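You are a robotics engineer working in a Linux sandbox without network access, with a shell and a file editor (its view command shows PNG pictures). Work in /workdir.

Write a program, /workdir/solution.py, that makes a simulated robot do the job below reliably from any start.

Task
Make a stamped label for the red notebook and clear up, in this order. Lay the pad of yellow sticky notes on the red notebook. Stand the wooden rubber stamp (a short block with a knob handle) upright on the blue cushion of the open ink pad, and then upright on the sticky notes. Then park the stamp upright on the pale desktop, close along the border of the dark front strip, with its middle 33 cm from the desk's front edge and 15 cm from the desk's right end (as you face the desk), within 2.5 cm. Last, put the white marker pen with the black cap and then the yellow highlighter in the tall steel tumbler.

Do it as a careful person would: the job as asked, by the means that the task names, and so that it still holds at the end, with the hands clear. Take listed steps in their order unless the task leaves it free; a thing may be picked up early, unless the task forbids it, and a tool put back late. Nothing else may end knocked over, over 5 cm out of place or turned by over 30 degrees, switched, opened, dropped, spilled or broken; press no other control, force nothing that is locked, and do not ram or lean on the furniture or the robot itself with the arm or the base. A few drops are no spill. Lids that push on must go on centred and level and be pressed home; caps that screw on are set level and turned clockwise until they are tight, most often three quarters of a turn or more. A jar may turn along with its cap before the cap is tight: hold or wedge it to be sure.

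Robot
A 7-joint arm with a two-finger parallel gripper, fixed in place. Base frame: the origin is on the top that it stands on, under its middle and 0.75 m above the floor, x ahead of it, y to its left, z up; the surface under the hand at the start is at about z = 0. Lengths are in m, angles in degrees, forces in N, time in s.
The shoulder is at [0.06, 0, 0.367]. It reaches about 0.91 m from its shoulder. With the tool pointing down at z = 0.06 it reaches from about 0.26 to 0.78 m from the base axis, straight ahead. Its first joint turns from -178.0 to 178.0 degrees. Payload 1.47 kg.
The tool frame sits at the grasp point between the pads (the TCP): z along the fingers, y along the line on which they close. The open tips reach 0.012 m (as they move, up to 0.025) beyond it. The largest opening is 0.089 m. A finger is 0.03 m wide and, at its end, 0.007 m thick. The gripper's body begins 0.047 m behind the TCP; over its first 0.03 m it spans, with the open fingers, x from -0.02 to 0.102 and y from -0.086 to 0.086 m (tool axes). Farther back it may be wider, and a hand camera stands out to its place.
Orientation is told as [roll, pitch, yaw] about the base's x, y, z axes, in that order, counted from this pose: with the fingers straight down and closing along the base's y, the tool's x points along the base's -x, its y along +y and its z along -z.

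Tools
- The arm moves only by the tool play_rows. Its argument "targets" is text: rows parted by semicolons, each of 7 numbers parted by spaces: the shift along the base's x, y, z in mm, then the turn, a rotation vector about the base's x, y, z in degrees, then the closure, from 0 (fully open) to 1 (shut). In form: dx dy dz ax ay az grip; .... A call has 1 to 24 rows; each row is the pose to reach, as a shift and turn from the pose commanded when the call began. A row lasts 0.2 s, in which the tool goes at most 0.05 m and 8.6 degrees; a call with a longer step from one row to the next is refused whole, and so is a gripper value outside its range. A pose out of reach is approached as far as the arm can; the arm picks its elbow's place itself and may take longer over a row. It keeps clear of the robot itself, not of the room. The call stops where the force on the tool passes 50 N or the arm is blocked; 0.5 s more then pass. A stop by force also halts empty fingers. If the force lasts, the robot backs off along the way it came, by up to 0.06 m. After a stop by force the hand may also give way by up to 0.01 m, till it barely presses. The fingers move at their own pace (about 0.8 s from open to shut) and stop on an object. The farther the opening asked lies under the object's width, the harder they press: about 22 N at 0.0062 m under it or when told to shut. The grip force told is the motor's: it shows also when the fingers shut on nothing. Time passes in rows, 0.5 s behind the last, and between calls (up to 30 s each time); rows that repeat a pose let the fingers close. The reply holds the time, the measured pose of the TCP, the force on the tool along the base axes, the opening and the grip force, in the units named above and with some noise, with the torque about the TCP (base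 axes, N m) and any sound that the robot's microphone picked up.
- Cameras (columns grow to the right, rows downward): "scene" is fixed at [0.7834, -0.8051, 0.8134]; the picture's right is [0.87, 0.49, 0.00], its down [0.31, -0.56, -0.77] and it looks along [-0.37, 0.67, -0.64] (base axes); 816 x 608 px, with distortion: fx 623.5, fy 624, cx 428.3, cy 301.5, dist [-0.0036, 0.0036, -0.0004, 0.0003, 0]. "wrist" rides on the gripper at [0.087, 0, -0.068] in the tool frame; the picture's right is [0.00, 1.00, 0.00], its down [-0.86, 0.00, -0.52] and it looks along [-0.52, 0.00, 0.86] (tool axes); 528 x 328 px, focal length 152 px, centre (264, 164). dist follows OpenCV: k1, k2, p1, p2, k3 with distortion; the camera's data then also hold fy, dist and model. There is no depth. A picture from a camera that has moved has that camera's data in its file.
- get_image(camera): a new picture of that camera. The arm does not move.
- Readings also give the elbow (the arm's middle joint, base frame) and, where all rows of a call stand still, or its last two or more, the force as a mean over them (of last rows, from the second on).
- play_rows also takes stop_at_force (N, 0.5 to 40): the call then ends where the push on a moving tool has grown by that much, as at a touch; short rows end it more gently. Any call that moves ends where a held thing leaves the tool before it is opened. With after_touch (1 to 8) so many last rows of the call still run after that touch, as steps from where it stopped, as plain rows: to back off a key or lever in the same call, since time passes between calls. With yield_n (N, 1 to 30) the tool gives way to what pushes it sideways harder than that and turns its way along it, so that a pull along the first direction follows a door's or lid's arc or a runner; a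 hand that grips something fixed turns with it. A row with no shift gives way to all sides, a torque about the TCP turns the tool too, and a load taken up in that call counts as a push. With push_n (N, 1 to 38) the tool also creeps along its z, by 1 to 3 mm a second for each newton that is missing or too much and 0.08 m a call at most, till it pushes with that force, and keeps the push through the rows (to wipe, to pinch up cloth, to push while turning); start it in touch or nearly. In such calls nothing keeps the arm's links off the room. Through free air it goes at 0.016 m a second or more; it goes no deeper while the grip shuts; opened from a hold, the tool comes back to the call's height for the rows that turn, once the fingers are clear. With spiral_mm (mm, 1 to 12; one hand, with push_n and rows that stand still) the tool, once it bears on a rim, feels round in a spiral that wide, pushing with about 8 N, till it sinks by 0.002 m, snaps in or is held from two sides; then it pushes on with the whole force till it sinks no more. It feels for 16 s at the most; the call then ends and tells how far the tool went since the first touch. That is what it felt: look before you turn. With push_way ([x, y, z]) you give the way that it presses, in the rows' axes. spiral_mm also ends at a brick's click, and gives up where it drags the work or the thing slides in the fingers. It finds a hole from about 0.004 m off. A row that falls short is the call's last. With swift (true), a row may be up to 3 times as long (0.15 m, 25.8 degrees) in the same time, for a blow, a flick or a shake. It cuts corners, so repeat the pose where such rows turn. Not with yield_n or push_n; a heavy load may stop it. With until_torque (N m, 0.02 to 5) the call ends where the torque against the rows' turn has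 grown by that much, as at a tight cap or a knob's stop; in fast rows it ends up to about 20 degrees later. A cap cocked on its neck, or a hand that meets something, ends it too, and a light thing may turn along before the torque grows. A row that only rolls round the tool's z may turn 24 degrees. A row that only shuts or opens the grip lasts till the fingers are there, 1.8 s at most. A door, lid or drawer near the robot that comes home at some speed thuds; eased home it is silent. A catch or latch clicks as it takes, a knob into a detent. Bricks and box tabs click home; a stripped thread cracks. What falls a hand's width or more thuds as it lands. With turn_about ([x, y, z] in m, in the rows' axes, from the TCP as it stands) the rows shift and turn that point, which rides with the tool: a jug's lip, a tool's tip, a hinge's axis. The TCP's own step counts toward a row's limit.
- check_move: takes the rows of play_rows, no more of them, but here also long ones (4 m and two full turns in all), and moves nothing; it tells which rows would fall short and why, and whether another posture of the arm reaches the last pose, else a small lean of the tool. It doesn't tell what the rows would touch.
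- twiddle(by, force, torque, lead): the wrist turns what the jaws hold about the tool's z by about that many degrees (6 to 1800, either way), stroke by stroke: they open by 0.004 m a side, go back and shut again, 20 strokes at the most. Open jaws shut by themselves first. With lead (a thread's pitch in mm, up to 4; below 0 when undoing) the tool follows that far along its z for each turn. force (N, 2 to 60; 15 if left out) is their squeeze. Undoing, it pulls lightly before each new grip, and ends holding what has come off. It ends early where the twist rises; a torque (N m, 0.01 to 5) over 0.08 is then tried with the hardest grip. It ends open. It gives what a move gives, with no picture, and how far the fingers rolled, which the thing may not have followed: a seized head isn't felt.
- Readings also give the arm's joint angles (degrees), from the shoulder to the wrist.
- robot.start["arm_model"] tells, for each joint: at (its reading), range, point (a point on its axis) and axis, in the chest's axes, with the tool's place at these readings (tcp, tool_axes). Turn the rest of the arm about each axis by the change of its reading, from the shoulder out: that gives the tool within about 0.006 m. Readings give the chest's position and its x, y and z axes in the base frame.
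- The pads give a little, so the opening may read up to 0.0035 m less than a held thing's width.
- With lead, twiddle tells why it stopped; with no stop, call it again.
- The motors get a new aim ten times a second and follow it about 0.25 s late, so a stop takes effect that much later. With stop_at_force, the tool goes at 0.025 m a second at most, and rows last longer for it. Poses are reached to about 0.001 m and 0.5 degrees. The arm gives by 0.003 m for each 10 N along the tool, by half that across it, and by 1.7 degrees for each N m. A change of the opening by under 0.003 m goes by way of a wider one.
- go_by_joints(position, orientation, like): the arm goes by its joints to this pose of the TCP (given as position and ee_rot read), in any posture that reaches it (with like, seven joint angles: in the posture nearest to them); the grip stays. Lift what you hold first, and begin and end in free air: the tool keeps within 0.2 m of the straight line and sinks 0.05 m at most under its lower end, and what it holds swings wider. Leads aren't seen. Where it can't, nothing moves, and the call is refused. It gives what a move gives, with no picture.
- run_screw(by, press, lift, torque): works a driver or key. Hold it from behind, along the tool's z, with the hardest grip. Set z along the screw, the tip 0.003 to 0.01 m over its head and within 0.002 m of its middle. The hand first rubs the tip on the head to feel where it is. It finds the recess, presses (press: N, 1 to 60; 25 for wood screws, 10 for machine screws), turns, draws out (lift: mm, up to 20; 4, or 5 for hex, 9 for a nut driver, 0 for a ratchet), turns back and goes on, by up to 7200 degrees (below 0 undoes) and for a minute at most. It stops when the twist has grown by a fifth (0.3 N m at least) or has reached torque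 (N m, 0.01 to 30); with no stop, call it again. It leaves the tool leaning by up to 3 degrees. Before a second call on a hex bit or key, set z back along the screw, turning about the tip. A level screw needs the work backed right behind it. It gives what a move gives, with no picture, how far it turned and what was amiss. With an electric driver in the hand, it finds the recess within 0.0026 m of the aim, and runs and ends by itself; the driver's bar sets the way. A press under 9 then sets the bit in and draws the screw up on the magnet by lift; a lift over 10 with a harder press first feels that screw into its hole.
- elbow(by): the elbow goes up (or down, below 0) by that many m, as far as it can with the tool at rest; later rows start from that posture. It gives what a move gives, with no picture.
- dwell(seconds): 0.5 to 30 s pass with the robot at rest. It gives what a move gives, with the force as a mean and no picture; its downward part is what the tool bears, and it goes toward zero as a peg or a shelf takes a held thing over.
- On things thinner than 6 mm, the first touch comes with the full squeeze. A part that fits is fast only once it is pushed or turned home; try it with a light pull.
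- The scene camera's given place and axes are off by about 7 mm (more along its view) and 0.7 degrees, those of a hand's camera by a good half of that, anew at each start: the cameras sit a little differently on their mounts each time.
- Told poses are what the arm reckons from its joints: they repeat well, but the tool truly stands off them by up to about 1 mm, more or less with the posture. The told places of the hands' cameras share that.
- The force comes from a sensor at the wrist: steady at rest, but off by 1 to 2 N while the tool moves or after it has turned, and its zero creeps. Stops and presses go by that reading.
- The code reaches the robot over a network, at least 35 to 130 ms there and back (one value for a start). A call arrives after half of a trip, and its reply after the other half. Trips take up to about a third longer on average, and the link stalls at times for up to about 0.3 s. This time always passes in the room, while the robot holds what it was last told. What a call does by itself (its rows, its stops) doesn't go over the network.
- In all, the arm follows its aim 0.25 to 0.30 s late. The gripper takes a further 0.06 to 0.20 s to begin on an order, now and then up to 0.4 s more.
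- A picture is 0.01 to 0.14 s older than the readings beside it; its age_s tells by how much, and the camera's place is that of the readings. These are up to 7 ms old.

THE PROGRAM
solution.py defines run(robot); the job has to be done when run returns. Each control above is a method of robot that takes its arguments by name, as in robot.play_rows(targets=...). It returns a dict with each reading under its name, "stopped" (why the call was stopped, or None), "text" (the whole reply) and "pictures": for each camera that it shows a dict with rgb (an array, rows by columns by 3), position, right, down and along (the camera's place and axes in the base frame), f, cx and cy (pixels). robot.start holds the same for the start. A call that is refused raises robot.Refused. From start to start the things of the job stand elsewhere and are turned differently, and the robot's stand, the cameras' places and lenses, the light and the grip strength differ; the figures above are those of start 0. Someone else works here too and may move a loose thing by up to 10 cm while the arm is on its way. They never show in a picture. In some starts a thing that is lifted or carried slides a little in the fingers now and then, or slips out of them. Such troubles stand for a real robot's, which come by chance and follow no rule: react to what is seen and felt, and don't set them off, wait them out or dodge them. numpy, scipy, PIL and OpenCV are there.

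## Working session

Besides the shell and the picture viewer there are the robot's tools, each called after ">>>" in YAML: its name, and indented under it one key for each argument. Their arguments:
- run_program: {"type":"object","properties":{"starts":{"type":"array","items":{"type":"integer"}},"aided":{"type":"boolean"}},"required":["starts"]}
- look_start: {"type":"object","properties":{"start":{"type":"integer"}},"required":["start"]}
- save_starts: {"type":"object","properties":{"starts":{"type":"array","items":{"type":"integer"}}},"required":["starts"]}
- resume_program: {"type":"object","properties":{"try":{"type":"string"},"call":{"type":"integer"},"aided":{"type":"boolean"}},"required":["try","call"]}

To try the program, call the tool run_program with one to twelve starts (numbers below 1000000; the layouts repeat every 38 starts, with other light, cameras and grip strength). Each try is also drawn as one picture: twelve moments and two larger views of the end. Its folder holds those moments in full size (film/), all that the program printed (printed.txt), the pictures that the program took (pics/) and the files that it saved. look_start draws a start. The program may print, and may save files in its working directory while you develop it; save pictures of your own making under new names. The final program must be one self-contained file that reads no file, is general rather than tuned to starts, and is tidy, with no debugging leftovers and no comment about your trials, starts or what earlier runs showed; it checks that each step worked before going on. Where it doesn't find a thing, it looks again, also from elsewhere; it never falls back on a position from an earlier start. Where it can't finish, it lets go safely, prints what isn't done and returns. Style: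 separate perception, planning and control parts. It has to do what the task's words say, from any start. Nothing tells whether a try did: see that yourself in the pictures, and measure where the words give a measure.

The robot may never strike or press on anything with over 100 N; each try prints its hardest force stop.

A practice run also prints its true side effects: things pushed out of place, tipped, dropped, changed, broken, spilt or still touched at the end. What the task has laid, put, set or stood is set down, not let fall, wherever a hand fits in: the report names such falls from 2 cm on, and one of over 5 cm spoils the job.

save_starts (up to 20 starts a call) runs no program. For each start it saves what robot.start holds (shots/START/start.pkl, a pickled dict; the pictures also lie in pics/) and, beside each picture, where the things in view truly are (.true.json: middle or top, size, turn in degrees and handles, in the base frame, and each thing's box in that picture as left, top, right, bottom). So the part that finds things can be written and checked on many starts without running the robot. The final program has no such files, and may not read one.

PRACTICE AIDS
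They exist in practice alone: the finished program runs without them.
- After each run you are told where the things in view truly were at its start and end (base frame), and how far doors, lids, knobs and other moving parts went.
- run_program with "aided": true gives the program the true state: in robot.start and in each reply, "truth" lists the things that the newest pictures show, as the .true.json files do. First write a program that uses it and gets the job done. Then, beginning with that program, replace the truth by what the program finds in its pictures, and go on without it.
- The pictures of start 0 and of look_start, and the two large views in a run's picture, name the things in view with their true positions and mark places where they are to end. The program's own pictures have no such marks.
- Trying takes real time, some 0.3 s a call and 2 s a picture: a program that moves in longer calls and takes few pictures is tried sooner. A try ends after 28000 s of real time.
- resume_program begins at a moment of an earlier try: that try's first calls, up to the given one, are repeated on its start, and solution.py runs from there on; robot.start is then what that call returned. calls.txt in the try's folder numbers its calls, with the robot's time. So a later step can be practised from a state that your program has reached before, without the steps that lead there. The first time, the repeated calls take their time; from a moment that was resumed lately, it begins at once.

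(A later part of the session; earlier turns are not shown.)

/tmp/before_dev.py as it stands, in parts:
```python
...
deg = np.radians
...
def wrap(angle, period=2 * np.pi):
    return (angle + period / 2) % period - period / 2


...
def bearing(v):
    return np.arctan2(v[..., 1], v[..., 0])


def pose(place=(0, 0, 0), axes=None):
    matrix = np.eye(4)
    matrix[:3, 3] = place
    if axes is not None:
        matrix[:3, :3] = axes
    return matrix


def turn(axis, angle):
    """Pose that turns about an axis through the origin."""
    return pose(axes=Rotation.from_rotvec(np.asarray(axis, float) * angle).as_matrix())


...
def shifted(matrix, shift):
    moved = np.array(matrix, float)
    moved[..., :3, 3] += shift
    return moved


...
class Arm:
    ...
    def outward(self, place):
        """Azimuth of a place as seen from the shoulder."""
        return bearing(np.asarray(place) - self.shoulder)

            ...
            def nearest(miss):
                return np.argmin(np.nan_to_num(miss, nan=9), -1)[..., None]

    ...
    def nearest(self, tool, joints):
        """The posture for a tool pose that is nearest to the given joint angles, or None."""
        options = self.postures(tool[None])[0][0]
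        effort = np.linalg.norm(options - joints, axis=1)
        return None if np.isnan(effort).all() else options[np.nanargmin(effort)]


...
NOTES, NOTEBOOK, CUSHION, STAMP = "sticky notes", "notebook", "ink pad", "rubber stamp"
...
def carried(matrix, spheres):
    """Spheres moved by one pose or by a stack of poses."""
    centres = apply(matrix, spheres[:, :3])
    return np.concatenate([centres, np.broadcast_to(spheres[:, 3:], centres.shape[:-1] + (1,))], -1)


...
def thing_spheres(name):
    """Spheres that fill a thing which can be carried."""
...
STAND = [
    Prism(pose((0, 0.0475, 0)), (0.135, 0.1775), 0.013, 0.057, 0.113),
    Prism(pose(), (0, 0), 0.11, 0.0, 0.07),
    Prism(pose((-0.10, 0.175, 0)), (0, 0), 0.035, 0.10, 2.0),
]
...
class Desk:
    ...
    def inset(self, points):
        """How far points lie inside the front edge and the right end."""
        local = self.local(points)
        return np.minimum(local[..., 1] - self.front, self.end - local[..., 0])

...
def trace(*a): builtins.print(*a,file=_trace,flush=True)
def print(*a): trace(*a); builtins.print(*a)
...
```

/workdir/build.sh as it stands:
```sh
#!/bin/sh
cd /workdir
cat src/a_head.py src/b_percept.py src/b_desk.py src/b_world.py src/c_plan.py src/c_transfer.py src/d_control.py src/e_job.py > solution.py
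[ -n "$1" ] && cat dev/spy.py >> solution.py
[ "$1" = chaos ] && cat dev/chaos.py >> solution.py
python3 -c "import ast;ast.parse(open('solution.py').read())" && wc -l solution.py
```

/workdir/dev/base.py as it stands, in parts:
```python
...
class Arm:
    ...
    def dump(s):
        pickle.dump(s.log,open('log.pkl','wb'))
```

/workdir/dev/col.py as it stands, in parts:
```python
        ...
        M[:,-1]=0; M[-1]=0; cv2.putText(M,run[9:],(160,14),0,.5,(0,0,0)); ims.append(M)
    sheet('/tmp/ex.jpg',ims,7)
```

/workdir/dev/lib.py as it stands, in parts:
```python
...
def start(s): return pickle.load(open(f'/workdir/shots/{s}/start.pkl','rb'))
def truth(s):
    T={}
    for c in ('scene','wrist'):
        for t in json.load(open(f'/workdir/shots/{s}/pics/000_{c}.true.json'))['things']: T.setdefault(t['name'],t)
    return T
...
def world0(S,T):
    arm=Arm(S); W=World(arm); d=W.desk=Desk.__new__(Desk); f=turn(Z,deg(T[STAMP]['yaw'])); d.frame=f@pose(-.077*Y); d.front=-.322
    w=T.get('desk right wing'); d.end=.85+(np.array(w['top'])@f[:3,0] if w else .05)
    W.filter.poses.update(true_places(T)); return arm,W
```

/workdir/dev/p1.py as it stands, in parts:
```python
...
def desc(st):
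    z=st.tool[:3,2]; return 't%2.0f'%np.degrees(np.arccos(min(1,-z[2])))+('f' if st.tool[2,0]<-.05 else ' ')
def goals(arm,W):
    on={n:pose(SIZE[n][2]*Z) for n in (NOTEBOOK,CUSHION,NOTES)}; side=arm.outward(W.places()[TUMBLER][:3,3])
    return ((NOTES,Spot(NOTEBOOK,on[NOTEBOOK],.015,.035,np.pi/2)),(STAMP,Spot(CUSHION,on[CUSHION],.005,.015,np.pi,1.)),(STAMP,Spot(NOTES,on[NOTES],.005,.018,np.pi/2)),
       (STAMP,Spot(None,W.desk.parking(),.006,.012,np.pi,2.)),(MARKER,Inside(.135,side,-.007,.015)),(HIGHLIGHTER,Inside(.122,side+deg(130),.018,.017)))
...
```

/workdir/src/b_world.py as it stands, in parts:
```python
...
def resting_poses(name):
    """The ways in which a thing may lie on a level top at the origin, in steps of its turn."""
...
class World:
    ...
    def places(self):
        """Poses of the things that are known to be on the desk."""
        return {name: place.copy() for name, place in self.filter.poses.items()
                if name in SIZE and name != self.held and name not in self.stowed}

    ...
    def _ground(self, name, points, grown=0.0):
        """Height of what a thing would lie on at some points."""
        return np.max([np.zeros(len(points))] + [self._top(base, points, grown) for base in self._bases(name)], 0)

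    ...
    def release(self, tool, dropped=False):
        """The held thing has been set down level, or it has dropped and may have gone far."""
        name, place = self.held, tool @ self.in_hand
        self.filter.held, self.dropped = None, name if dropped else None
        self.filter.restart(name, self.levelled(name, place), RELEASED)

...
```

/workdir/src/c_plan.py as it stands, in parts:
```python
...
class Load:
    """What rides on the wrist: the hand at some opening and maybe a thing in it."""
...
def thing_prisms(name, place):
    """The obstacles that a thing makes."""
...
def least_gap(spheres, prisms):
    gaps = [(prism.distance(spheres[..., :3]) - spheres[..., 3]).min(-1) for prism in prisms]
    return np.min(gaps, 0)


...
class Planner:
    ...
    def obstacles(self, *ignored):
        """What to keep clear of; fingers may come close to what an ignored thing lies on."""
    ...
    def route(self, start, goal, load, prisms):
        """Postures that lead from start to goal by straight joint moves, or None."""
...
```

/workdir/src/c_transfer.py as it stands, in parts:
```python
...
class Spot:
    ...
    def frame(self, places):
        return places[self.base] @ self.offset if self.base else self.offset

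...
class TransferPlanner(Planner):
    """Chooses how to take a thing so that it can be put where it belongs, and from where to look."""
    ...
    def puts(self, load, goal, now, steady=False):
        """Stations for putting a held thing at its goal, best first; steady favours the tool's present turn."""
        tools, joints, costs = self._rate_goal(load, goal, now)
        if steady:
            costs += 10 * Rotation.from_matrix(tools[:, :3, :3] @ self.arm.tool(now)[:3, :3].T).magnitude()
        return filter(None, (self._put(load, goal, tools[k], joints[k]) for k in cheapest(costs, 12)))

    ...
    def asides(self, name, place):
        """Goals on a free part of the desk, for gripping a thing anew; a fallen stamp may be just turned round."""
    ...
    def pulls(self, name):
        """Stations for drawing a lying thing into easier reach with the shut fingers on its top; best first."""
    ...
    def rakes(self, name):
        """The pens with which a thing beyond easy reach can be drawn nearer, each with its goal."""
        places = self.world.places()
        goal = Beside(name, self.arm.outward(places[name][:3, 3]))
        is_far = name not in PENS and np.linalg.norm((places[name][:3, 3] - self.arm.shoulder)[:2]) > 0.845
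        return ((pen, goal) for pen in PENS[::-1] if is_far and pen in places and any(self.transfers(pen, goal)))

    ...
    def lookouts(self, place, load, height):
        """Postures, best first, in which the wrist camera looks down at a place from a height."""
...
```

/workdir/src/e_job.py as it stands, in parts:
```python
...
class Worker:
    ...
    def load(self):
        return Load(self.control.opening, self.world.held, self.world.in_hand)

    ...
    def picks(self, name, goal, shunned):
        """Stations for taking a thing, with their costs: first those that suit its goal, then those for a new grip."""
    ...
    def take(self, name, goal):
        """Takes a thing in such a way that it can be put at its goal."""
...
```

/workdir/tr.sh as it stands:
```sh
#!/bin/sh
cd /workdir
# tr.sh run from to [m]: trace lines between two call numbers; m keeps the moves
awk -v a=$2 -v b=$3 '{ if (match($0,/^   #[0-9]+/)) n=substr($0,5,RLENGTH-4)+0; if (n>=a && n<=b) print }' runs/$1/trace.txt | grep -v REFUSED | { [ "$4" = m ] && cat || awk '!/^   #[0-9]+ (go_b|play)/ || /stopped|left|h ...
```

```bash
cd /workdir && ls runs/029_start141 runs/029_start141/pics | head -20; head -c 1200 runs/029_start141/calls.txt; cat runs/029_start141/pics/$(ls runs/029_start141/pics | grep json | sed -n 20p) | head -c 900
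```

```text
runs/029_start141:
calls.txt
film
film.png
pics
printed.txt
solution.py

runs/029_start141/pics:
000_scene.json
000_scene.png
000_wrist.json
000_wrist.png
004_wrist.json
004_wrist.png
005_scene.json
005_scene.png
007_wrist.json
007_wrist.png
008_scene.json
1 1.6 s play_rows
2 6.0 s go_by_joints
3 6.1 s get_image
4 6.3 s get_image
5 8.2 s go_by_joints
6 8.3 s get_image
7 8.4 s get_image
8 11.0 s go_by_joints
9 11.1 s get_image
10 11.2 s get_image
11 41.4 s go_by_joints
12 41.6 s get_image
13 44.5 s play_rows
14 46.0 s go_by_joints
15 46.1 s get_image
16 47.1 s play_rows
17 50.5 s play_rows
18 50.7 s get_image
19 52.5 s play_rows
20 53.9 s play_rows
21 54.0 s get_image
22 56.1 s go_by_joints
23 58.1 s go_by_joints
24 58.2 s get_image
25 58.4 s get_image
26 59.9 s play_rows
27 62.0 s play_rows
28 64.2 s play_rows
29 65.5 s play_rows
30 66.9 s play_rows
31 67.0 s get_image
32 70.7 s go_by_joints
33 70.8 s get_image
34 73.3 s play_rows
35 76.3 s go_by_joints
36 76.4 s get_image
37 77.5 s play_rows
38 81.0 s play_rows
39 81.0 s get_image
40 82.8 s play_rows
41 84.0 s play_rows
42 84.1 s get_image
43 87.7 s go_by_joints
44 87.8 s get_image
45 88.0 s get_image
46 89.8 s play_rows
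47 92.0 s play_rows
48 95.8 s play_rows
49 97.2 s play_rows
50 97.4 s get_image
51 97.5 s get_image
52 99.0 s go_by_joints
53 99.1 s get_image
54 99.2 s get_image
55 103.6 s go_by_joints
56 103.7 s get_image
57 103.8 s get_image
58 107.0 s play_rows
59 108.2 s play_{"position": [0.8865, 0.0315, 0.2238], "right": [-0.1483, -0.9889, 0.0085], "down": [-0.9563, 0.1456, 0.2539], "along": [-0.2523, 0.0294, -0.9672], "f": 152.2, "cx": 264.0, "cy": 164.0, "age_s": 0.021}
```

```bash
cd /workdir && ./build.sh dev
```

```text
2391 solution.py
```

>>> run_program:
  starts: [141,144]
  aided: true

```text
start 141: the program ran to its end; ended at 313 s after 170 calls; force stops 0; side effects: none; picture: runs/030_start141/film.png
truly, at the start (base frame, m): sticky notes middle [0.783, -0.298, 0.005], turned -32.0 degrees; notebook middle [0.533, -0.301, 0.007], turned 134.0 degrees; rubber stamp middle [0.629, 0.007, 0.039], turned 0.0 degrees; ink pad top [0.825, 0.042, 0.014], turned 81.0 degrees; marker pen middle [0.182, 0.042, 0.009], turned 139.0 degrees; steel tumbler middle [0.394, 0.039, 0.08], turned -80.0 degrees; highlighter middle [0.491, -0.077, 0.009], turned 150.0 degrees
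truly, at the end (base frame, m): sticky notes middle [0.533, -0.299, 0.018], turned -137.0 degrees; notebook middle [0.533, -0.301, 0.007], turned 133.0 degrees; rubber stamp middle [0.802, -0.059, 0.039], turned 177.0 degrees; ink pad top [0.824, 0.041, 0.014], turned 81.0 degrees; desk right wing top [0.1, 0.02, 0.0], turned 0.0 degrees; marker pen middle [0.387, 0.034, 0.07], turned 16.0 degrees; steel tumbler middle [0.394, 0.039, 0.08], turned -80.0 degrees; highlighter middle [0.381, 0.052, 0.065], turned 102.0 degrees
truly, parts that move: right charger spring contact slides from 0 (shut) to 4 (open) mm: -0 at the start, -0 to -0 on the way, -0 at the end; disc write button slides from 0 (shut) to 2 (open) mm: -0 at the start, -0 to -0 on the way, -0 at the end; black disc case lid turns from 0 (shut) to 170 (open) degrees: -0 at the start, -0 to -0 on the way, -0 at the end; left charger spring contact slides from 0 (shut) to 4 (open) mm: -0 at the start, -0 to -0 on the way, -0 at the end; white disc case lid turns from 0 (shut) to 170 (open) degrees: -0 at the start, -0 to -0 on the way, -0 at the end; disc writer lid turns from 0 (shut) to 100 (open) degrees: -0 at the start, -0 to -0 on the way, -0 at the end
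Trouble: the marker pen slipped out of the fingers.

start 144: the program ran to its end; ended at 277 s after 175 calls; force stops 0; side effects: none; picture: runs/030_start144/film.png
truly, at the start (base frame, m): sticky notes middle [0.775, -0.236, 0.005], turned 23.0 degrees; notebook middle [0.512, -0.157, 0.007], turned 24.0 degrees; rubber stamp middle [0.673, -0.07, 0.039], turned 0.0 degrees; ink pad top [0.697, 0.111, 0.014], turned 170.0 degrees; marker pen middle [0.316, 0.086, 0.009], turned -128.0 degrees; steel tumbler middle [0.496, 0.05, 0.08], turned -173.0 degrees; highlighter middle [0.327, -0.329, 0.009], turned 137.0 degrees
truly, at the end (base frame, m): sticky notes middle [0.515, -0.157, 0.018], turned 105.0 degrees; notebook middle [0.512, -0.157, 0.007], turned 24.0 degrees; rubber stamp middle [0.749, -0.057, 0.039], turned 0.0 degrees; ink pad top [0.697, 0.111, 0.014], turned 170.0 degrees; marker pen middle [0.508, 0.055, 0.071], turned -143.0 degrees; steel tumbler middle [0.496, 0.05, 0.08], turned -173.0 degrees; highlighter middle [0.483, 0.061, 0.065], turned -51.0 degrees
truly, parts that move: black disc case lid turns from 0 (shut) to 170 (open) degrees: -0 at the start, -0 to -0 on the way, -0 at the end; right charger spring contact slides from 0 (shut) to 4 (open) mm: -0 at the start, -0 to -0 on the way, -0 at the end; white disc case lid turns from 0 (shut) to 170 (open) degrees: -0 at the start, -0 to -0 on the way, -0 at the end; disc write button slides from 0 (shut) to 2 (open) mm: -0 at the start, -0 to -0 on the way, -0 at the end; disc writer lid turns from 0 (shut) to 100 (open) degrees: -0 at the start, -0 to -0 on the way, -0 at the end; left charger spring contact slides from 0 (shut) to 4 (open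) mm: -0 at the start, -0 to -0 on the way, -0 at the end
Trouble: can't see the rubber stamp in the fingers.
Trouble: the highlighter slipped out of the fingers.
```

```bash
cd /workdir && cat runs/029_start141/printed.txt | head -5; ls runs/029_start141/pics | grep png | sed 's/.png//; s/_wrist/w/; s/_scene/s/' | tr '\n' ' '; echo; sed -n 55,135p runs/029_start141/calls.txt | sed 's/ s get_image/i/; s/ s play_rows/p/; s/ s go_by_joints/g/' | tr '\n' ';'; echo; ls runs/029_start144/pics | grep png | sed 's/.png//; s/_wrist/w/; s/_scene/s/' | tr '\n' ' '
```

```text
Trouble: the rubber stamp didn't touch down at the expected height.
Trouble: can't see the rubber stamp in the fingers.
Trouble: the rubber stamp slipped out of the fingers.
Trouble: can't get hold of the rubber stamp.
Trouble: the rubber stamp slipped out of the fingers.
000s 000w 004w 005s 007w 008s 010w 011s 014w 017w 021w 025w 029w 030s 037w 040w 044w 047w 051w 053w 055s 061w 062s 064w 065s 067w 068s 074w 075w 076s 080w 083w 087w 096w 097s 104w 106w 110w 113w 117w 123w 124s 126w 128w 131w 135w 141w 142s 144w 146w 148w 153w 159w 161w 164w 170w 172w 174w 179w 184w 186w 189w 193w 199w 201w 204w 210w 212w 213s 215w 218w 222w 227w 230w 234w 237w 240w 241s 248w 252w 255w 258w 259w 260s 262w 263s 270w 273w 277w 280w 282w 283s 290w 293w 297w 300w 301w 302s 304w 305s 312w 315w 319w 322w 324w 325s 332w 335w 338w 342w 343w 344s 346w 347s 354w 357w 360w 364w 
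55 103.6g;56 103.7i;57 103.8i;58 107.0p;59 108.2p;60 109.7p;61 113.5g;62 113.6i;63 114.7i;64 114.8i;65 117.5p;66 121.3g;67 121.4i;68 123.1p;69 126.5p;70 126.6i;71 129.1p;72 130.3p;73 130.4i;74 132.6g;75 134.5g;76 136.0g;77 137.0g;78 137.1i;79 137.2i;80 139.2p;81 141.3p;82 144.5p;83 145.7p;84 147.1p;85 147.2i;86 151.5g;87 151.6i;88 154.2p;89 156.3g;90 156.4i;91 157.5p;92 161.0p;93 161.1i;94 163.1p;95 164.4p;96 164.5i;97 167.2g;98 168.7p;99 171.0g;100 173.1g;101 173.2i;102 173.9i;103 175.7g;104 175.8i;105 181.0g;106 181.1i;107 185.8g;108 185.9i;109 190.2g;110 191.1p;111 194.5p;112 194.6i;113 196.5p;114 198.2p;115 199.6p;116 203.7g;117 203.8i;118 204.4i;119 206.2g;120 206.3i;121 210.0g;122 210.2i;123 213.5g;124 213.7i;125 217.1g;126 218.0p;127 221.4p;128 221.5i;129 224.2p;130 225.8p;131 227.2p;132 230.0g;133 230.1i;134 233.0g;135 233.2i;
000s 000w 005w 006s 008w 009s 011w 012s 015w 019w 023w 026w 029w 032w 036w 039w 040s 047w 051w 055w 058w 062w 064w 065s 066w 067s 072w 073w 074s 076w 080w 084w 087w 091w 095w 103w 104w 106s 108w 112w 115w 119w 124w 125s 133w 137w 140w 144w 155w 156s 162w 165w 167w 170w 174w 176w 177s 183w 186w 188w 191w 194w 197w 198s 204w 207w 210w 213w 216w 220w 223w 224s 228w 233w 235w 238w 240w 243w 246w 249w 250s 254w 258w 260w 262w 
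```

```bash
cd /workdir && cat > dev/sheet.py <<'E'
"""sheet.py RUN cols ids... : contact sheet; scene pictures are cropped round the hand of the nearest wrist picture"""
import sys,cv2,json,numpy as np,glob
run,cols=sys.argv[1],int(sys.argv[2]); d='/workdir/runs/%s/pics/'%run; ims=[]
ws=sorted(int(f[-14:-11]) for f in glob.glob(d+'*_wrist.json'))
for a in sys.argv[3:]:
    n,c=int(a[:-1]),{'w':'wrist','s':'scene'}[a[-1]]
    im=cv2.imread(d+'%03d_%s.png'%(n,c))
    if c=='scene':
        p=json.load(open(d+'%03d_scene.json'%n)); w=json.load(open(d+'%03d_wrist.json'%min(ws,key=lambda k:abs(k-n+.4))))
        al,dn=np.array(w['along']),np.array(w['down']); z=-.52*dn+.86*al; x=-.86*dn-.52*al
        P=np.array(w['position'])-.087*x+.068*z-[0,0,.03]-p['position']; u=p['cx']+p['f']*(P@p['right'])/(P@p['along']); v=p['cy']+p['f']*(P@p['down'])/(P@p['along'])
        u,v=int(np.clip(u,132,816-132)),int(np.clip(v,82,608-82)); im=im[v-82:v+82,u-132:u+132]
    else: im=im[:270,47:481]
    im=cv2.resize(im,(396,246),interpolation=cv2.INTER_CUBIC); cv2.putText(im,a,(4,18),0,.6,(0,255,0),2); ims.append(im)
while len(ims)%cols: ims.append(ims[0]*0)
cv2.imwrite('/tmp/ex.jpg',np.vstack([np.hstack(ims[k:k+cols]) for k in range(0,len(ims),cols)]),[1,88])
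E
python3 dev/sheet.py 029_start141 4 44w 47w 51w 53w 55s 61w 62s 64w 65s 67w 68s 74w
```

```text
(no output)
```

View /tmp/ex.jpg

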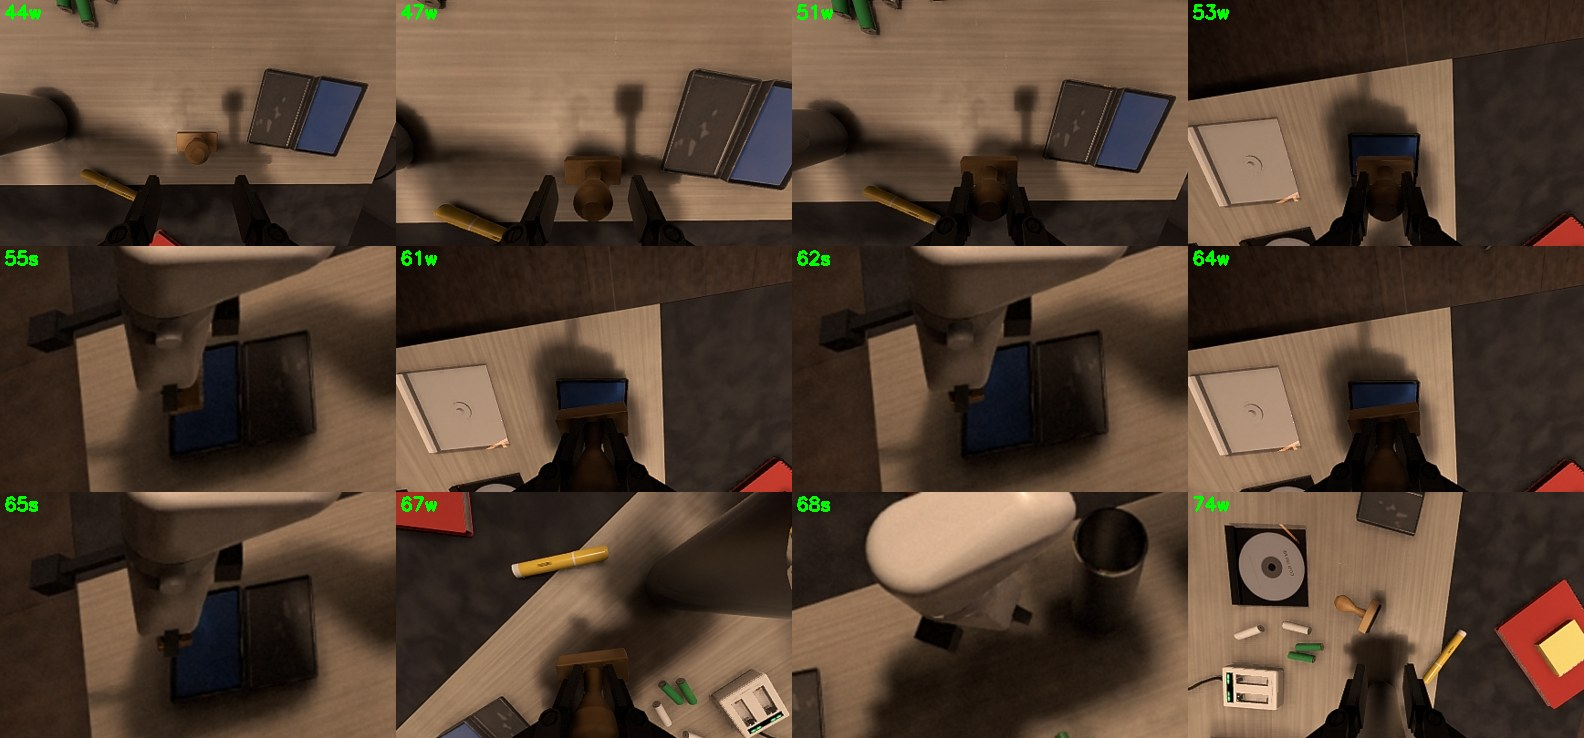

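```bash
cd /workdir && python3 dev/sheet.py 029_start141 4 230w 234w 237w 240w 248w 252w 255w 258w 259w 262w 270w 273w 277w 280w 282w 290w
```

```text
(no output)
```

View /tmp/ex.jpg

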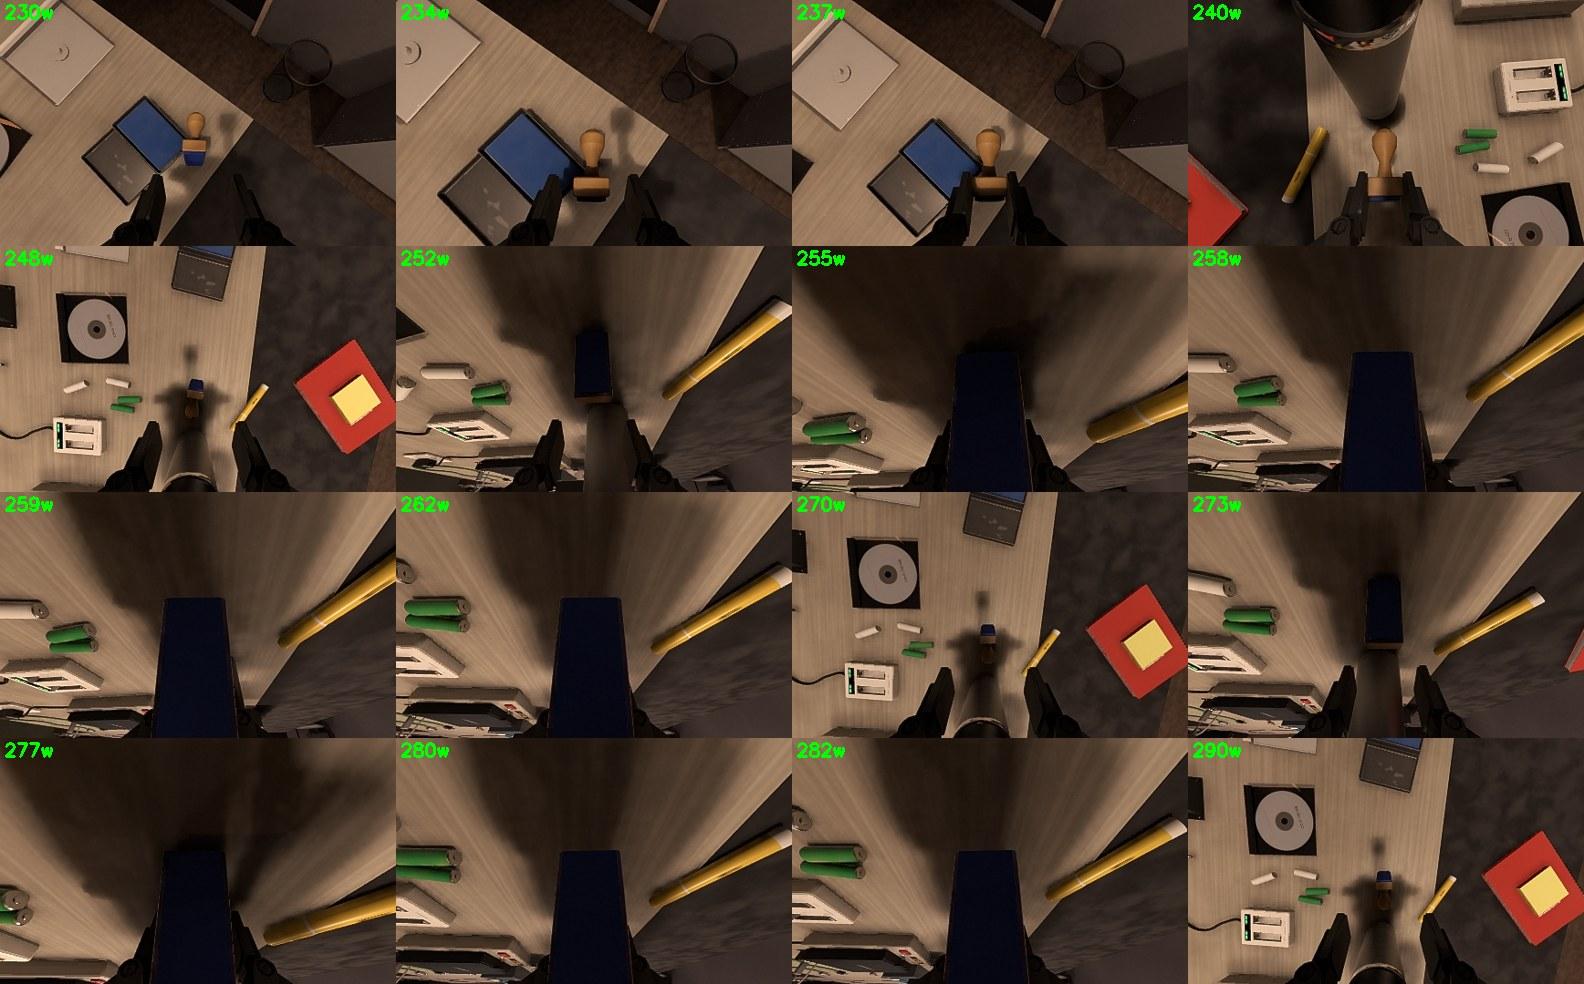

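```bash
cd /workdir && python3 dev/chk.py 030 | cut -c1-420; ./tr.sh 030_start144 28 80 | cut -c1-170; python3 dev/sheet.py 029_start144 4 58w 62w 64w 65s 66w 67s 72w 73w 74s 76w 80w 84w 87w 91w 95w 103w
```

```text
030_start141 | g L | g L | g L | g L | g slip 0.000 g u1 L 0.368 | g u1 L snd 0.076 cpu 65 wall 521
030_start144 | g L | g u1 [can't see the rubber stamp in the fingers] u1 BACK g L | g L | g L | g L 0.250 | g slip 0.009 g u1 L snd 0.109 cpu 70 wall 490
#28 play t65.3 p[513,-148,38] F[0.3,0.0,0.3] g76.0/27 q[-25,42,0,109,25,48,-149] stopped in row 8
let_go 
#31 look w 0.2s sticky e[-1,2,-1] y105/105 t0/0
STEP rubber stamp ink pad 129
find rubber stamp
#33 look w 0.2s rubber e[-2,3,0] y-1/0 t0/0
approach rubber stamp
#36 look w 0.3s rubber e[-2,3,0] y-1/0 t0/0
grasp rubber stamp
#39 look w 0.3s rubber e[-2,3,0] y-1/0 t0/0
#42 look w 0.4s rubber e[-2,2,-2] y-1/0 t0/0
bring 
#45 look ws 0.8s rubber UNSEEN e[-4,0,50] y-9/-1 t2/1 | ink pa e[-2,5,0] y172/170 t1/None
Trouble: can't see the rubber stamp in the fingers.
withdraw 
#47 look ws 0.7s rubber UNSEEN e[-4,0,50] y-9/-1 t2/0
put_back 
bring 
#48 go_b t87.5 p[694,118,135] F[-0.1,-0.5,-0.3] g0.0/22 q[11,47,-1,81,0,52,4] dq76 the held thing left the tool; the commanded pose is now the  
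find rubber stamp
#51 look w 1.2s rubber e[-3,3,0] y-3/-1 t0/0
approach rubber stamp
#53 look w 1.4s rubber e[-3,3,-1] y-2/-1 t0/0
grasp rubber stamp
#56 look w 1.6s rubber e[-3,3,0] y-2/-1 t0/0
#59 look w 0.2s rubber e[-2,2,-1] y-1/-1 t1/0
bring 
#62 look ws 1.2s rubber e[-2,2,-1] y-9/-9 t1/1 | ink pa e[-3,3,0] y171/170 t1/None
#65 play t114.2 p[694,116,84] F[0.2,-0.2,0.0] g28.8/28 q[12,52,-2,81,0,47,-100] stopped in row 11
let_go 
#68 look w 0.8s rubber e[-3,3,-1] y-8/-9 t0/0
STEP rubber stamp sticky notes 224
find rubber stamp
#70 look w 0.6s rubber e[-3,3,-1] y-9/-9 t0/0
approach rubber stamp
#73 look w 0.6s rubber e[-3,3,-1] y-9/-9 t0/0
grasp rubber stamp
#76 look w 0.7s rubber e[-3,3,0] y-8/-9 t0/0
#79 look w 0.3s rubber e[-3,2,0] y-8/-9 t1/1
bring 
```

View /tmp/ex.jpg

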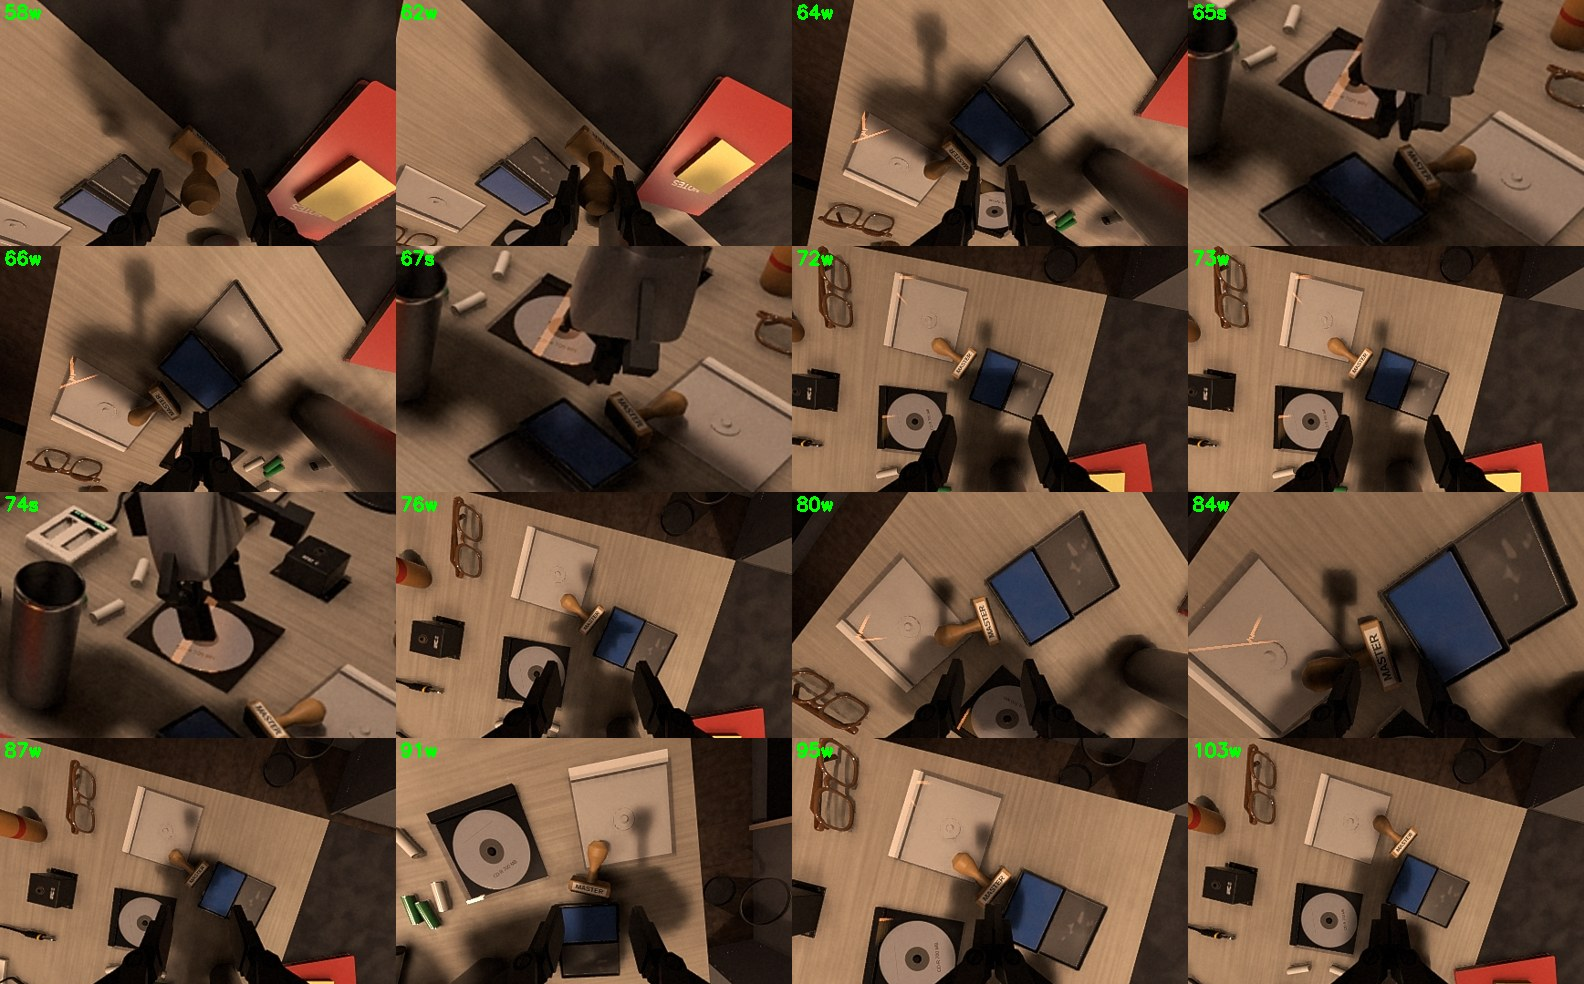

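```bash
cd /workdir/dev && cat p1.py v7.py chaos.py st.py lib.py; nproc; python3 -c "
import pickle;l=pickle.load(open('../runs/030_start144/log.pkl','rb'));print([list(r.keys()) for n,k,r in l if n=='get_image'][0])"
```

```text
from lib import *
def desc(st):
    z=st.tool[:3,2]; return 't%2.0f'%np.degrees(np.arccos(min(1,-z[2])))+('f' if st.tool[2,0]<-.05 else ' ')
def goals(arm,W):
    on={n:pose(SIZE[n][2]*Z) for n in (NOTEBOOK,CUSHION,NOTES)}; side=arm.outward(W.places()[TUMBLER][:3,3])
    return ((NOTES,Spot(NOTEBOOK,on[NOTEBOOK],.015,.035,np.pi/2)),(STAMP,Spot(CUSHION,on[CUSHION],.005,.015,np.pi,1.)),(STAMP,Spot(NOTES,on[NOTES],.005,.018,np.pi/2)),
       (STAMP,Spot(None,W.desk.parking(),.006,.012,np.pi,2.)),(MARKER,Inside(.135,side,-.007,.015)),(HIGHLIGHTER,Inside(.122,side+deg(130),.018,.017)))
if __name__=='__main__':
  for s in map(int,sys.argv[1:]) if len(sys.argv)>1 else range(38):
    S=start(s); T=truth(s); arm,W=world0(S,T); P=TransferPlanner(arm,W); out=[]; t0=time.time(); q=deg(S['joint angles']); p=W.filter.poses
    for name,g in goals(arm,W):
        r=None
        for k,(a,b,c) in zip(range(6),P.transfers(name,g)):
            ih=gripped(name,p[name],a.tool,a.exit_opening)[0]
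            r1=P.route(q,a.entry_joints,Load(a.entry_opening),P.obstacles()); r2=r1 and P.route(a.exit_joints,b.entry_joints,Load(HELD_WIDTH[name],name,ih),P.obstacles(name))
            if r2: r=1; break
        if r is None:
            out.append('--NONE%s-- '%('(pull %s)'%bool(next(P.pulls(name),None)) if name==NOTES else ''))
            if name in PENS: W.stowed.add(name)
            else: p[name]=g.frame(W.places())
            continue
        q=b.exit_joints; p[name]=b.tool@ih; x=''
        if name in PENS: x='d%2.0f'%(1000*(p[name][2,3]-SIZE[name][0]/2-.007)); W.stowed.add(name)
        x+=' o%.0f'%(1000*a.entry_opening) if a.entry_opening!=OPEN_WIDTH[name] else ''
        out.append('%s>%s%4.1f %s%s%s%s'%(desc(a),desc(b),c,len(r1),len(r2),'!%d'%k if k else '',x))
    print('%2d'%s,'|'.join(out),'%.0fs'%(time.time()-t0),flush=True)
from st import *
from p1 import desc
W,vs,so,T=state(sys.argv[1],int(sys.argv[2])); name=[n for n in SIZE if n.startswith(sys.argv[3])][0]; P=TransferPlanner(W.arm,W); p=W.places()[name]; print(p,W.beneath(name),W.places()[CUSHION][:3,3])
O=P.obstacles(name)
for o,w,tools,c in grips(name,p):
    h=P._hand_gaps(tools,Load(o),O); free=(h>=P.LEAST_GAPS[:3]).all(1); reach=~np.isnan(W.arm.postures(tools,P.SWIVELS)[0][...,0]).all(1); j,e=P.rate(tools,Load(o),O)
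    print(o,w,len(tools),'free',free.sum(),'reach',reach.sum(),'both',np.isfinite(e).sum(),'hand gaps of reachable',np.sort(h[reach,1])[::-1][:6])
    for k in cheapest(c+e,3):
        L=Load(w,name,gripped(name,p,tools[k],w)[0]); print('   pick',bool(P._pick(L,o,tools[k],j[k])),'entry',bool(P.way_out(j[k],P.retreats(tools[k]),Load(o),O)),P.gaps(j[k],L,O),[np.isfinite(P._rate_goal(L,g,j[k])[2]).sum() for g in P.asides(name,p)])
print('pull',bool(next(P.pulls(name),None)))


# Development only: lets go of the held thing on its way, to practise picking up fallen things.
_rng=np.random.default_rng(); _drops={}
_bring=Worker.bring
def _dropping(J,goal):
    name=J.world.held; c=J.control; key=(name,goal.base,round(getattr(goal,'tolerance',0),3))
    if key not in _drops and getattr(goal,'tolerance',0)!=.05 and _rng.uniform()<CHAOS[name]:
        _drops[key]=1
        st=next(J.planner.puts(J.load,goal,c.joints),None)
        route=st and J.planner.route(c.joints,st.entry_joints,J.load,J.planner.obstacles())
        if route:
            k=_rng.integers(len(route))
            for q in route[:k]: c.follow(q)
            c.follow(c.joints+_rng.uniform(.1,.95)*(route[k]-c.joints))
            trace('   CHAOS drop',name,c.tool[:3,3].round(3))
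            c.closure=0.; kick=heading(_rng.uniform(0,7))
            c._play([shifted(c.aim,.004*k*kick) for k in (1,2,3,4)]); c.set_opening(0); J.check_hold()
    return _bring(J,goal)
Worker.bring=_dropping
CHAOS={NOTES:.5,STAMP:.8,MARKER:.7,HIGHLIGHTER:.7}
from ds import *
from t9 import draw
_c={}
def state(run,n):
    if run not in _c: _c.clear(); _c[run]=shots(run),pickle.load(open(f'/workdir/runs/{run}/states.pkl','rb'))
    (S,sh),st=_c[run]; d=pickle.loads(st[n]); W=World(Arm(S)); W.filter.__dict__.update(d['filter']); W.desk=Desk(None); W.desk.__dict__.update(d['desk'])
    W.pale,W.stowed,W.handled=d['pale'],d['stowed'],d['handled']
    W.taking_tool,W.taken_from=d.get('tt'),d.get('tf')
    if W.held and W.taking_tool is None: W.taking_tool=[s for s in sh if s['grip']<10 and s['index']<n][-1]['tool']; W.taken_from=W.taking_tool@W.in_hand
    ss=[s for s in sh if n-d['n']<s['index']<=n]
    return W,[W.view(s['camera'],s['pic'],s['joints'],s['tool'],s['opening']) for s in ss],d['sought'],ss[-1]['truth']
def looks(run): return sorted(pickle.load(open(f'/workdir/runs/{run}/states.pkl','rb')))
def md(m): return 'q%.2f w%.2f m%.2f '%(m.quality,m.worth,m.merit)+' '.join('%s:%.2f/%.2f'%(s.view.source[0],s.quality,s.worth) for s in m.sightings)
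def explain(run,n,name,rad=.1):
    W,vs,sought,T=state(run,n); place=W.filter.place(name,vs[0].tool); ims=[]
    us=[W._fit([v],name,place) for v in vs]; r=W._search(vs,name,place)
    print('usual',[md(m) for m in us]); print('rival',md(r),'appeal %.2f'%W._appeal(r),'gap %.3f %.2f'%pose_gap(r.place,place), T[name].get('centre'),r.place[:3,3])
    for v,m in zip(vs,us):
        ims.append(draw(v,name,m.place,m.sightings[0] if m.sightings else None,rad,400))
        sg=[s for s in r.sightings if s.view is v]; ims.append(draw(v,name,r.place,sg[0] if sg else None,rad,400))
    sheet('/tmp/ex.jpg',ims,4); return W,vs
if __name__=='__main__': explain(sys.argv[1],int(sys.argv[2]),[n for n in SIZE if n.startswith(sys.argv[3])][0],*map(float,sys.argv[4:]))
import pickle, json, time, sys, os
_g = globals()
for _f in ('a_head','b_percept','b_desk','b_world','c_plan','c_transfer','d_control','e_job'):
    _p=f'/workdir/src/{_f}.py'
    if os.path.exists(_p): exec(compile(open(_p).read(), _p, 'exec'), _g)
np.set_printoptions(precision=3, suppress=True, linewidth=200)
def start(s): return pickle.load(open(f'/workdir/shots/{s}/start.pkl','rb'))
def truth(s):
    T={}
    for c in ('scene','wrist'):
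        for t in json.load(open(f'/workdir/shots/{s}/pics/000_{c}.true.json'))['things']: T.setdefault(t['name'],t)
    return T
def true_places(T):
    o={}
    for n,t in T.items():
        if n in SIZE:
            c=np.array(t.get('centre') or t['top'])
            z=c[2] if n in PENS else (0 if n==CUSHION else t['foot_top_z'][0])
            o[n]=level_pose(c[0],c[1],z,deg(t['yaw']))
    return o
def world0(S,T):
    arm=Arm(S); W=World(arm); d=W.desk=Desk.__new__(Desk); f=turn(Z,deg(T[STAMP]['yaw'])); d.frame=f@pose(-.077*Y); d.front=-.322
    w=T.get('desk right wing'); d.end=.85+(np.array(w['top'])@f[:3,0] if w else .05)
    W.filter.poses.update(true_places(T)); return arm,W
2
['stopped', 'text', 'taken', 'truth', 'pictures']
```

```bash
cd /workdir/dev && cat > f1.py <<'E'
"""Offline: can a fallen stamp be stood up? f1.py N [layouts]"""
from lib import *
from p1 import goals,desc
from multiprocessing import Pool
def case(s,i):
    S=start(s); T=truth(s); arm,W=world0(S,T); p=W.filter.poses; rng=np.random.default_rng(1000*s+i); G=goals(arm,W)
    p[NOTES]=G[0][1].frame(W.places()); W.handled={NOTES,STAMP}
    pts=[p[STAMP][:3,3].copy()]+[g.frame(W.places())[:3,3] for _,g in G[1:4]]; P=TransferPlanner(arm,W)
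    while True:
        k=rng.integers(3); c=pts[k]+np.clip(rng.uniform(-.2,1.3),0,1)*(pts[k+1]-pts[k])+rng.normal(0,.04,3); c[2]=0
        rest=resting_poses(STAMP)[1+(rng.uniform()<.35)][0]; pl=pose(c)@turn(Z,rng.uniform(0,7))@rest
        sp=carried(pl,thing_spheres(STAMP)); g=W._ground(STAMP,sp[:,:3]); pl=shifted(pl,g.max()*Z); sp=carried(pl,thing_spheres(STAMP))
        if np.ptp(g)>.002 or W.desk.inset(sp[:,:3]).min()<.005: continue
        if least_gap(sp,[q for n,m in W.places().items() if n!=STAMP for q in thing_prisms(n,m)]+STAND)<-.004: continue
        p[STAMP]=pl; return S,arm,W,P,G[1+k][1]
class Fake(Worker):
    def __init__(s,arm,W,P): s.arm,s.world,s.planner=arm,W,P
def one(a):
    s,i=a; S,arm,W,P,goal=case(s,i); p=W.filter.poses; J=Fake(arm,W,P); t0=time.time(); first=p[STAMP].copy(); out=[]; ok=False
    for step in range(5):
        pl=p[STAMP]; q=(P.lookouts(pl[:3,3]+.078*Z,Load(.05),.2) or [deg(S['joint angles'])])[0]
        pick=next((a for a,c in J.picks(STAMP,goal,[]) if P.route(q,a.entry_joints,Load(a.entry_opening),P.obstacles())),None)
        if not pick:
            st=next((a for a in itertools.islice(P.pulls(STAMP),3) if P.route(q,a.entry_joints,Load(0.),P.obstacles())),None)
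            if st: p[STAMP]=shifted(pl,(st.exit-st.tool)[:3,3]*.8); out.append('pull'); continue
            if any(P.rakes(STAMP)): out.append('rake'); ok=True
            else: out.append('STUCK')
            break
        W.take(STAMP,pick.tool,pick.exit_opening); L=Load(pick.exit_opening,STAMP,W.in_hand); q=arm.nearest(pick.exit,pick.joints); put=None
        for n,g in enumerate([goal]+P.asides(STAMP,W.taken_from)):
            put=next((b for b in itertools.islice(P.puts(L,g,q),4) if P.route(q,b.entry_joints,L,P.obstacles())),None)
            if put: break
        if not put: out.append('NOPUT'); break
        out.append('%s/%.0f>%s'%(desc(pick).strip(),1000*pick.exit_opening,'GSL'[n])); W.release(put.tool)
        if n<2: ok=True; break
    return s,i,ok,out,first[:3,3].round(2).tolist(),'end' if abs(first[2,0])>.5 else 'side','knob%.0f'%np.degrees(wrap(bearing(first[:3,2])-arm.outward(first[:3,3]))),round(time.time()-t0)
if __name__=='__main__':
    N=int(sys.argv[1]); L=list(map(int,sys.argv[2:])) or range(38)
    with Pool(2) as pool: R=pool.map(one,[(s,i) for s in L for i in range(N)],1)
    pickle.dump(R,open('/tmp/f1.pkl','wb'))
    import collections; print(collections.Counter((r[2],''.join(o[-1] if '>' in o else o[0] for o in r[3])) for r in R).most_common(), 'max time',max(r[-1] for r in R))
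    for r in R:
        if not r[2]: print(*r)
E
export OMP_NUM_THREADS=1 OPENBLAS_NUM_THREADS=1; time timeout 570 python3 f1.py 4
```

```text
[((True, 'G'), 124), ((True, 'LG'), 25), ((True, 'r'), 2), ((False, 'LLLLL'), 1)] max time 24
20 1 False ['t 0/30>L', 't20f/30>L', 't20f/30>L', 't20f/30>L', 't20f/30>L'] [0.68, -0.06, 0.03] end knob54 24
real	1m46.691s
user	3m21.770s
sys	0m8.206s
```

```bash
cd /workdir && cat > dev/nt.py <<'E'
import glob,re,os,collections
C=collections.Counter()
for d in sorted(glob.glob('/workdir/runs/0[1-3]*')):
    if not os.path.exists(d+'/trace.txt'): continue
    L=[l.strip() for l in open(d+'/trace.txt') if 'REFUSED' not in l and 'MOVED' not in l]; step=''
    for i,l in enumerate(L):
        if l.startswith('STEP'): step=l[5:11]
        if l.startswith('let_go') and step in('rubber','sticky'):
            C[step,'stopped' in L[i-1]]+=1
            if 'stopped' not in L[i-1]: print(os.path.basename(d),step,L[i-1][:70],'<-',[x for x in L[:i] if ' look ' in x][-1][:110])
        if 'touch down' in l: print(os.path.basename(d),l)
print(C)
E
python3 dev/nt.py | cut -c1-230
```

```text
025_start106 rubber #107 play t203.0 p[696, 103, 67] F[-0.2, 0.3, -0.5] g30.0/23 q[-24, 82 <- #104 look ws 1.5s seen hiinmanosttu | ink pa e[1, 4, 1] y170/170 t1/None | rubber UNSEEN e[-9, -15, -27] y-11/
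025_start112 rubber #99 play t166.2 p[483, 536, 86] F[-0.1, 0.2, -0.3] g28.8/28 q[50, 55,  <- #96 look ws 1.5s seen hiinmanorusttu | ink pa e[4, -32, 0] y97/98 t0/None | rubber e[-3, -7, -18] y97/97 t0/4
025_start112 rubber #122 play t199.6 p[483, 542, 86] F[0.2, -0.2, -0.6] g28.8/28 q[53, 59, <- #119 look ws 1.4s seen hiinmanorusttu | ink pa e[4, -30, 0] y97/98 t0/None | rubber e[-3, -9, -16] y97/98 t0/3
Counter({('rubber', True): 233, ('sticky', True): 80, ('rubber', False): 3})
```

```bash
cd /workdir && python3 dev/sheet.py 029_start141 4 135w 141w 144w 146w 148w 153w 159w 161w 164w 170w 172w 174w 179w 184w 186w 189w 193w 199w 201w 204w
```

```text
(no output)
```

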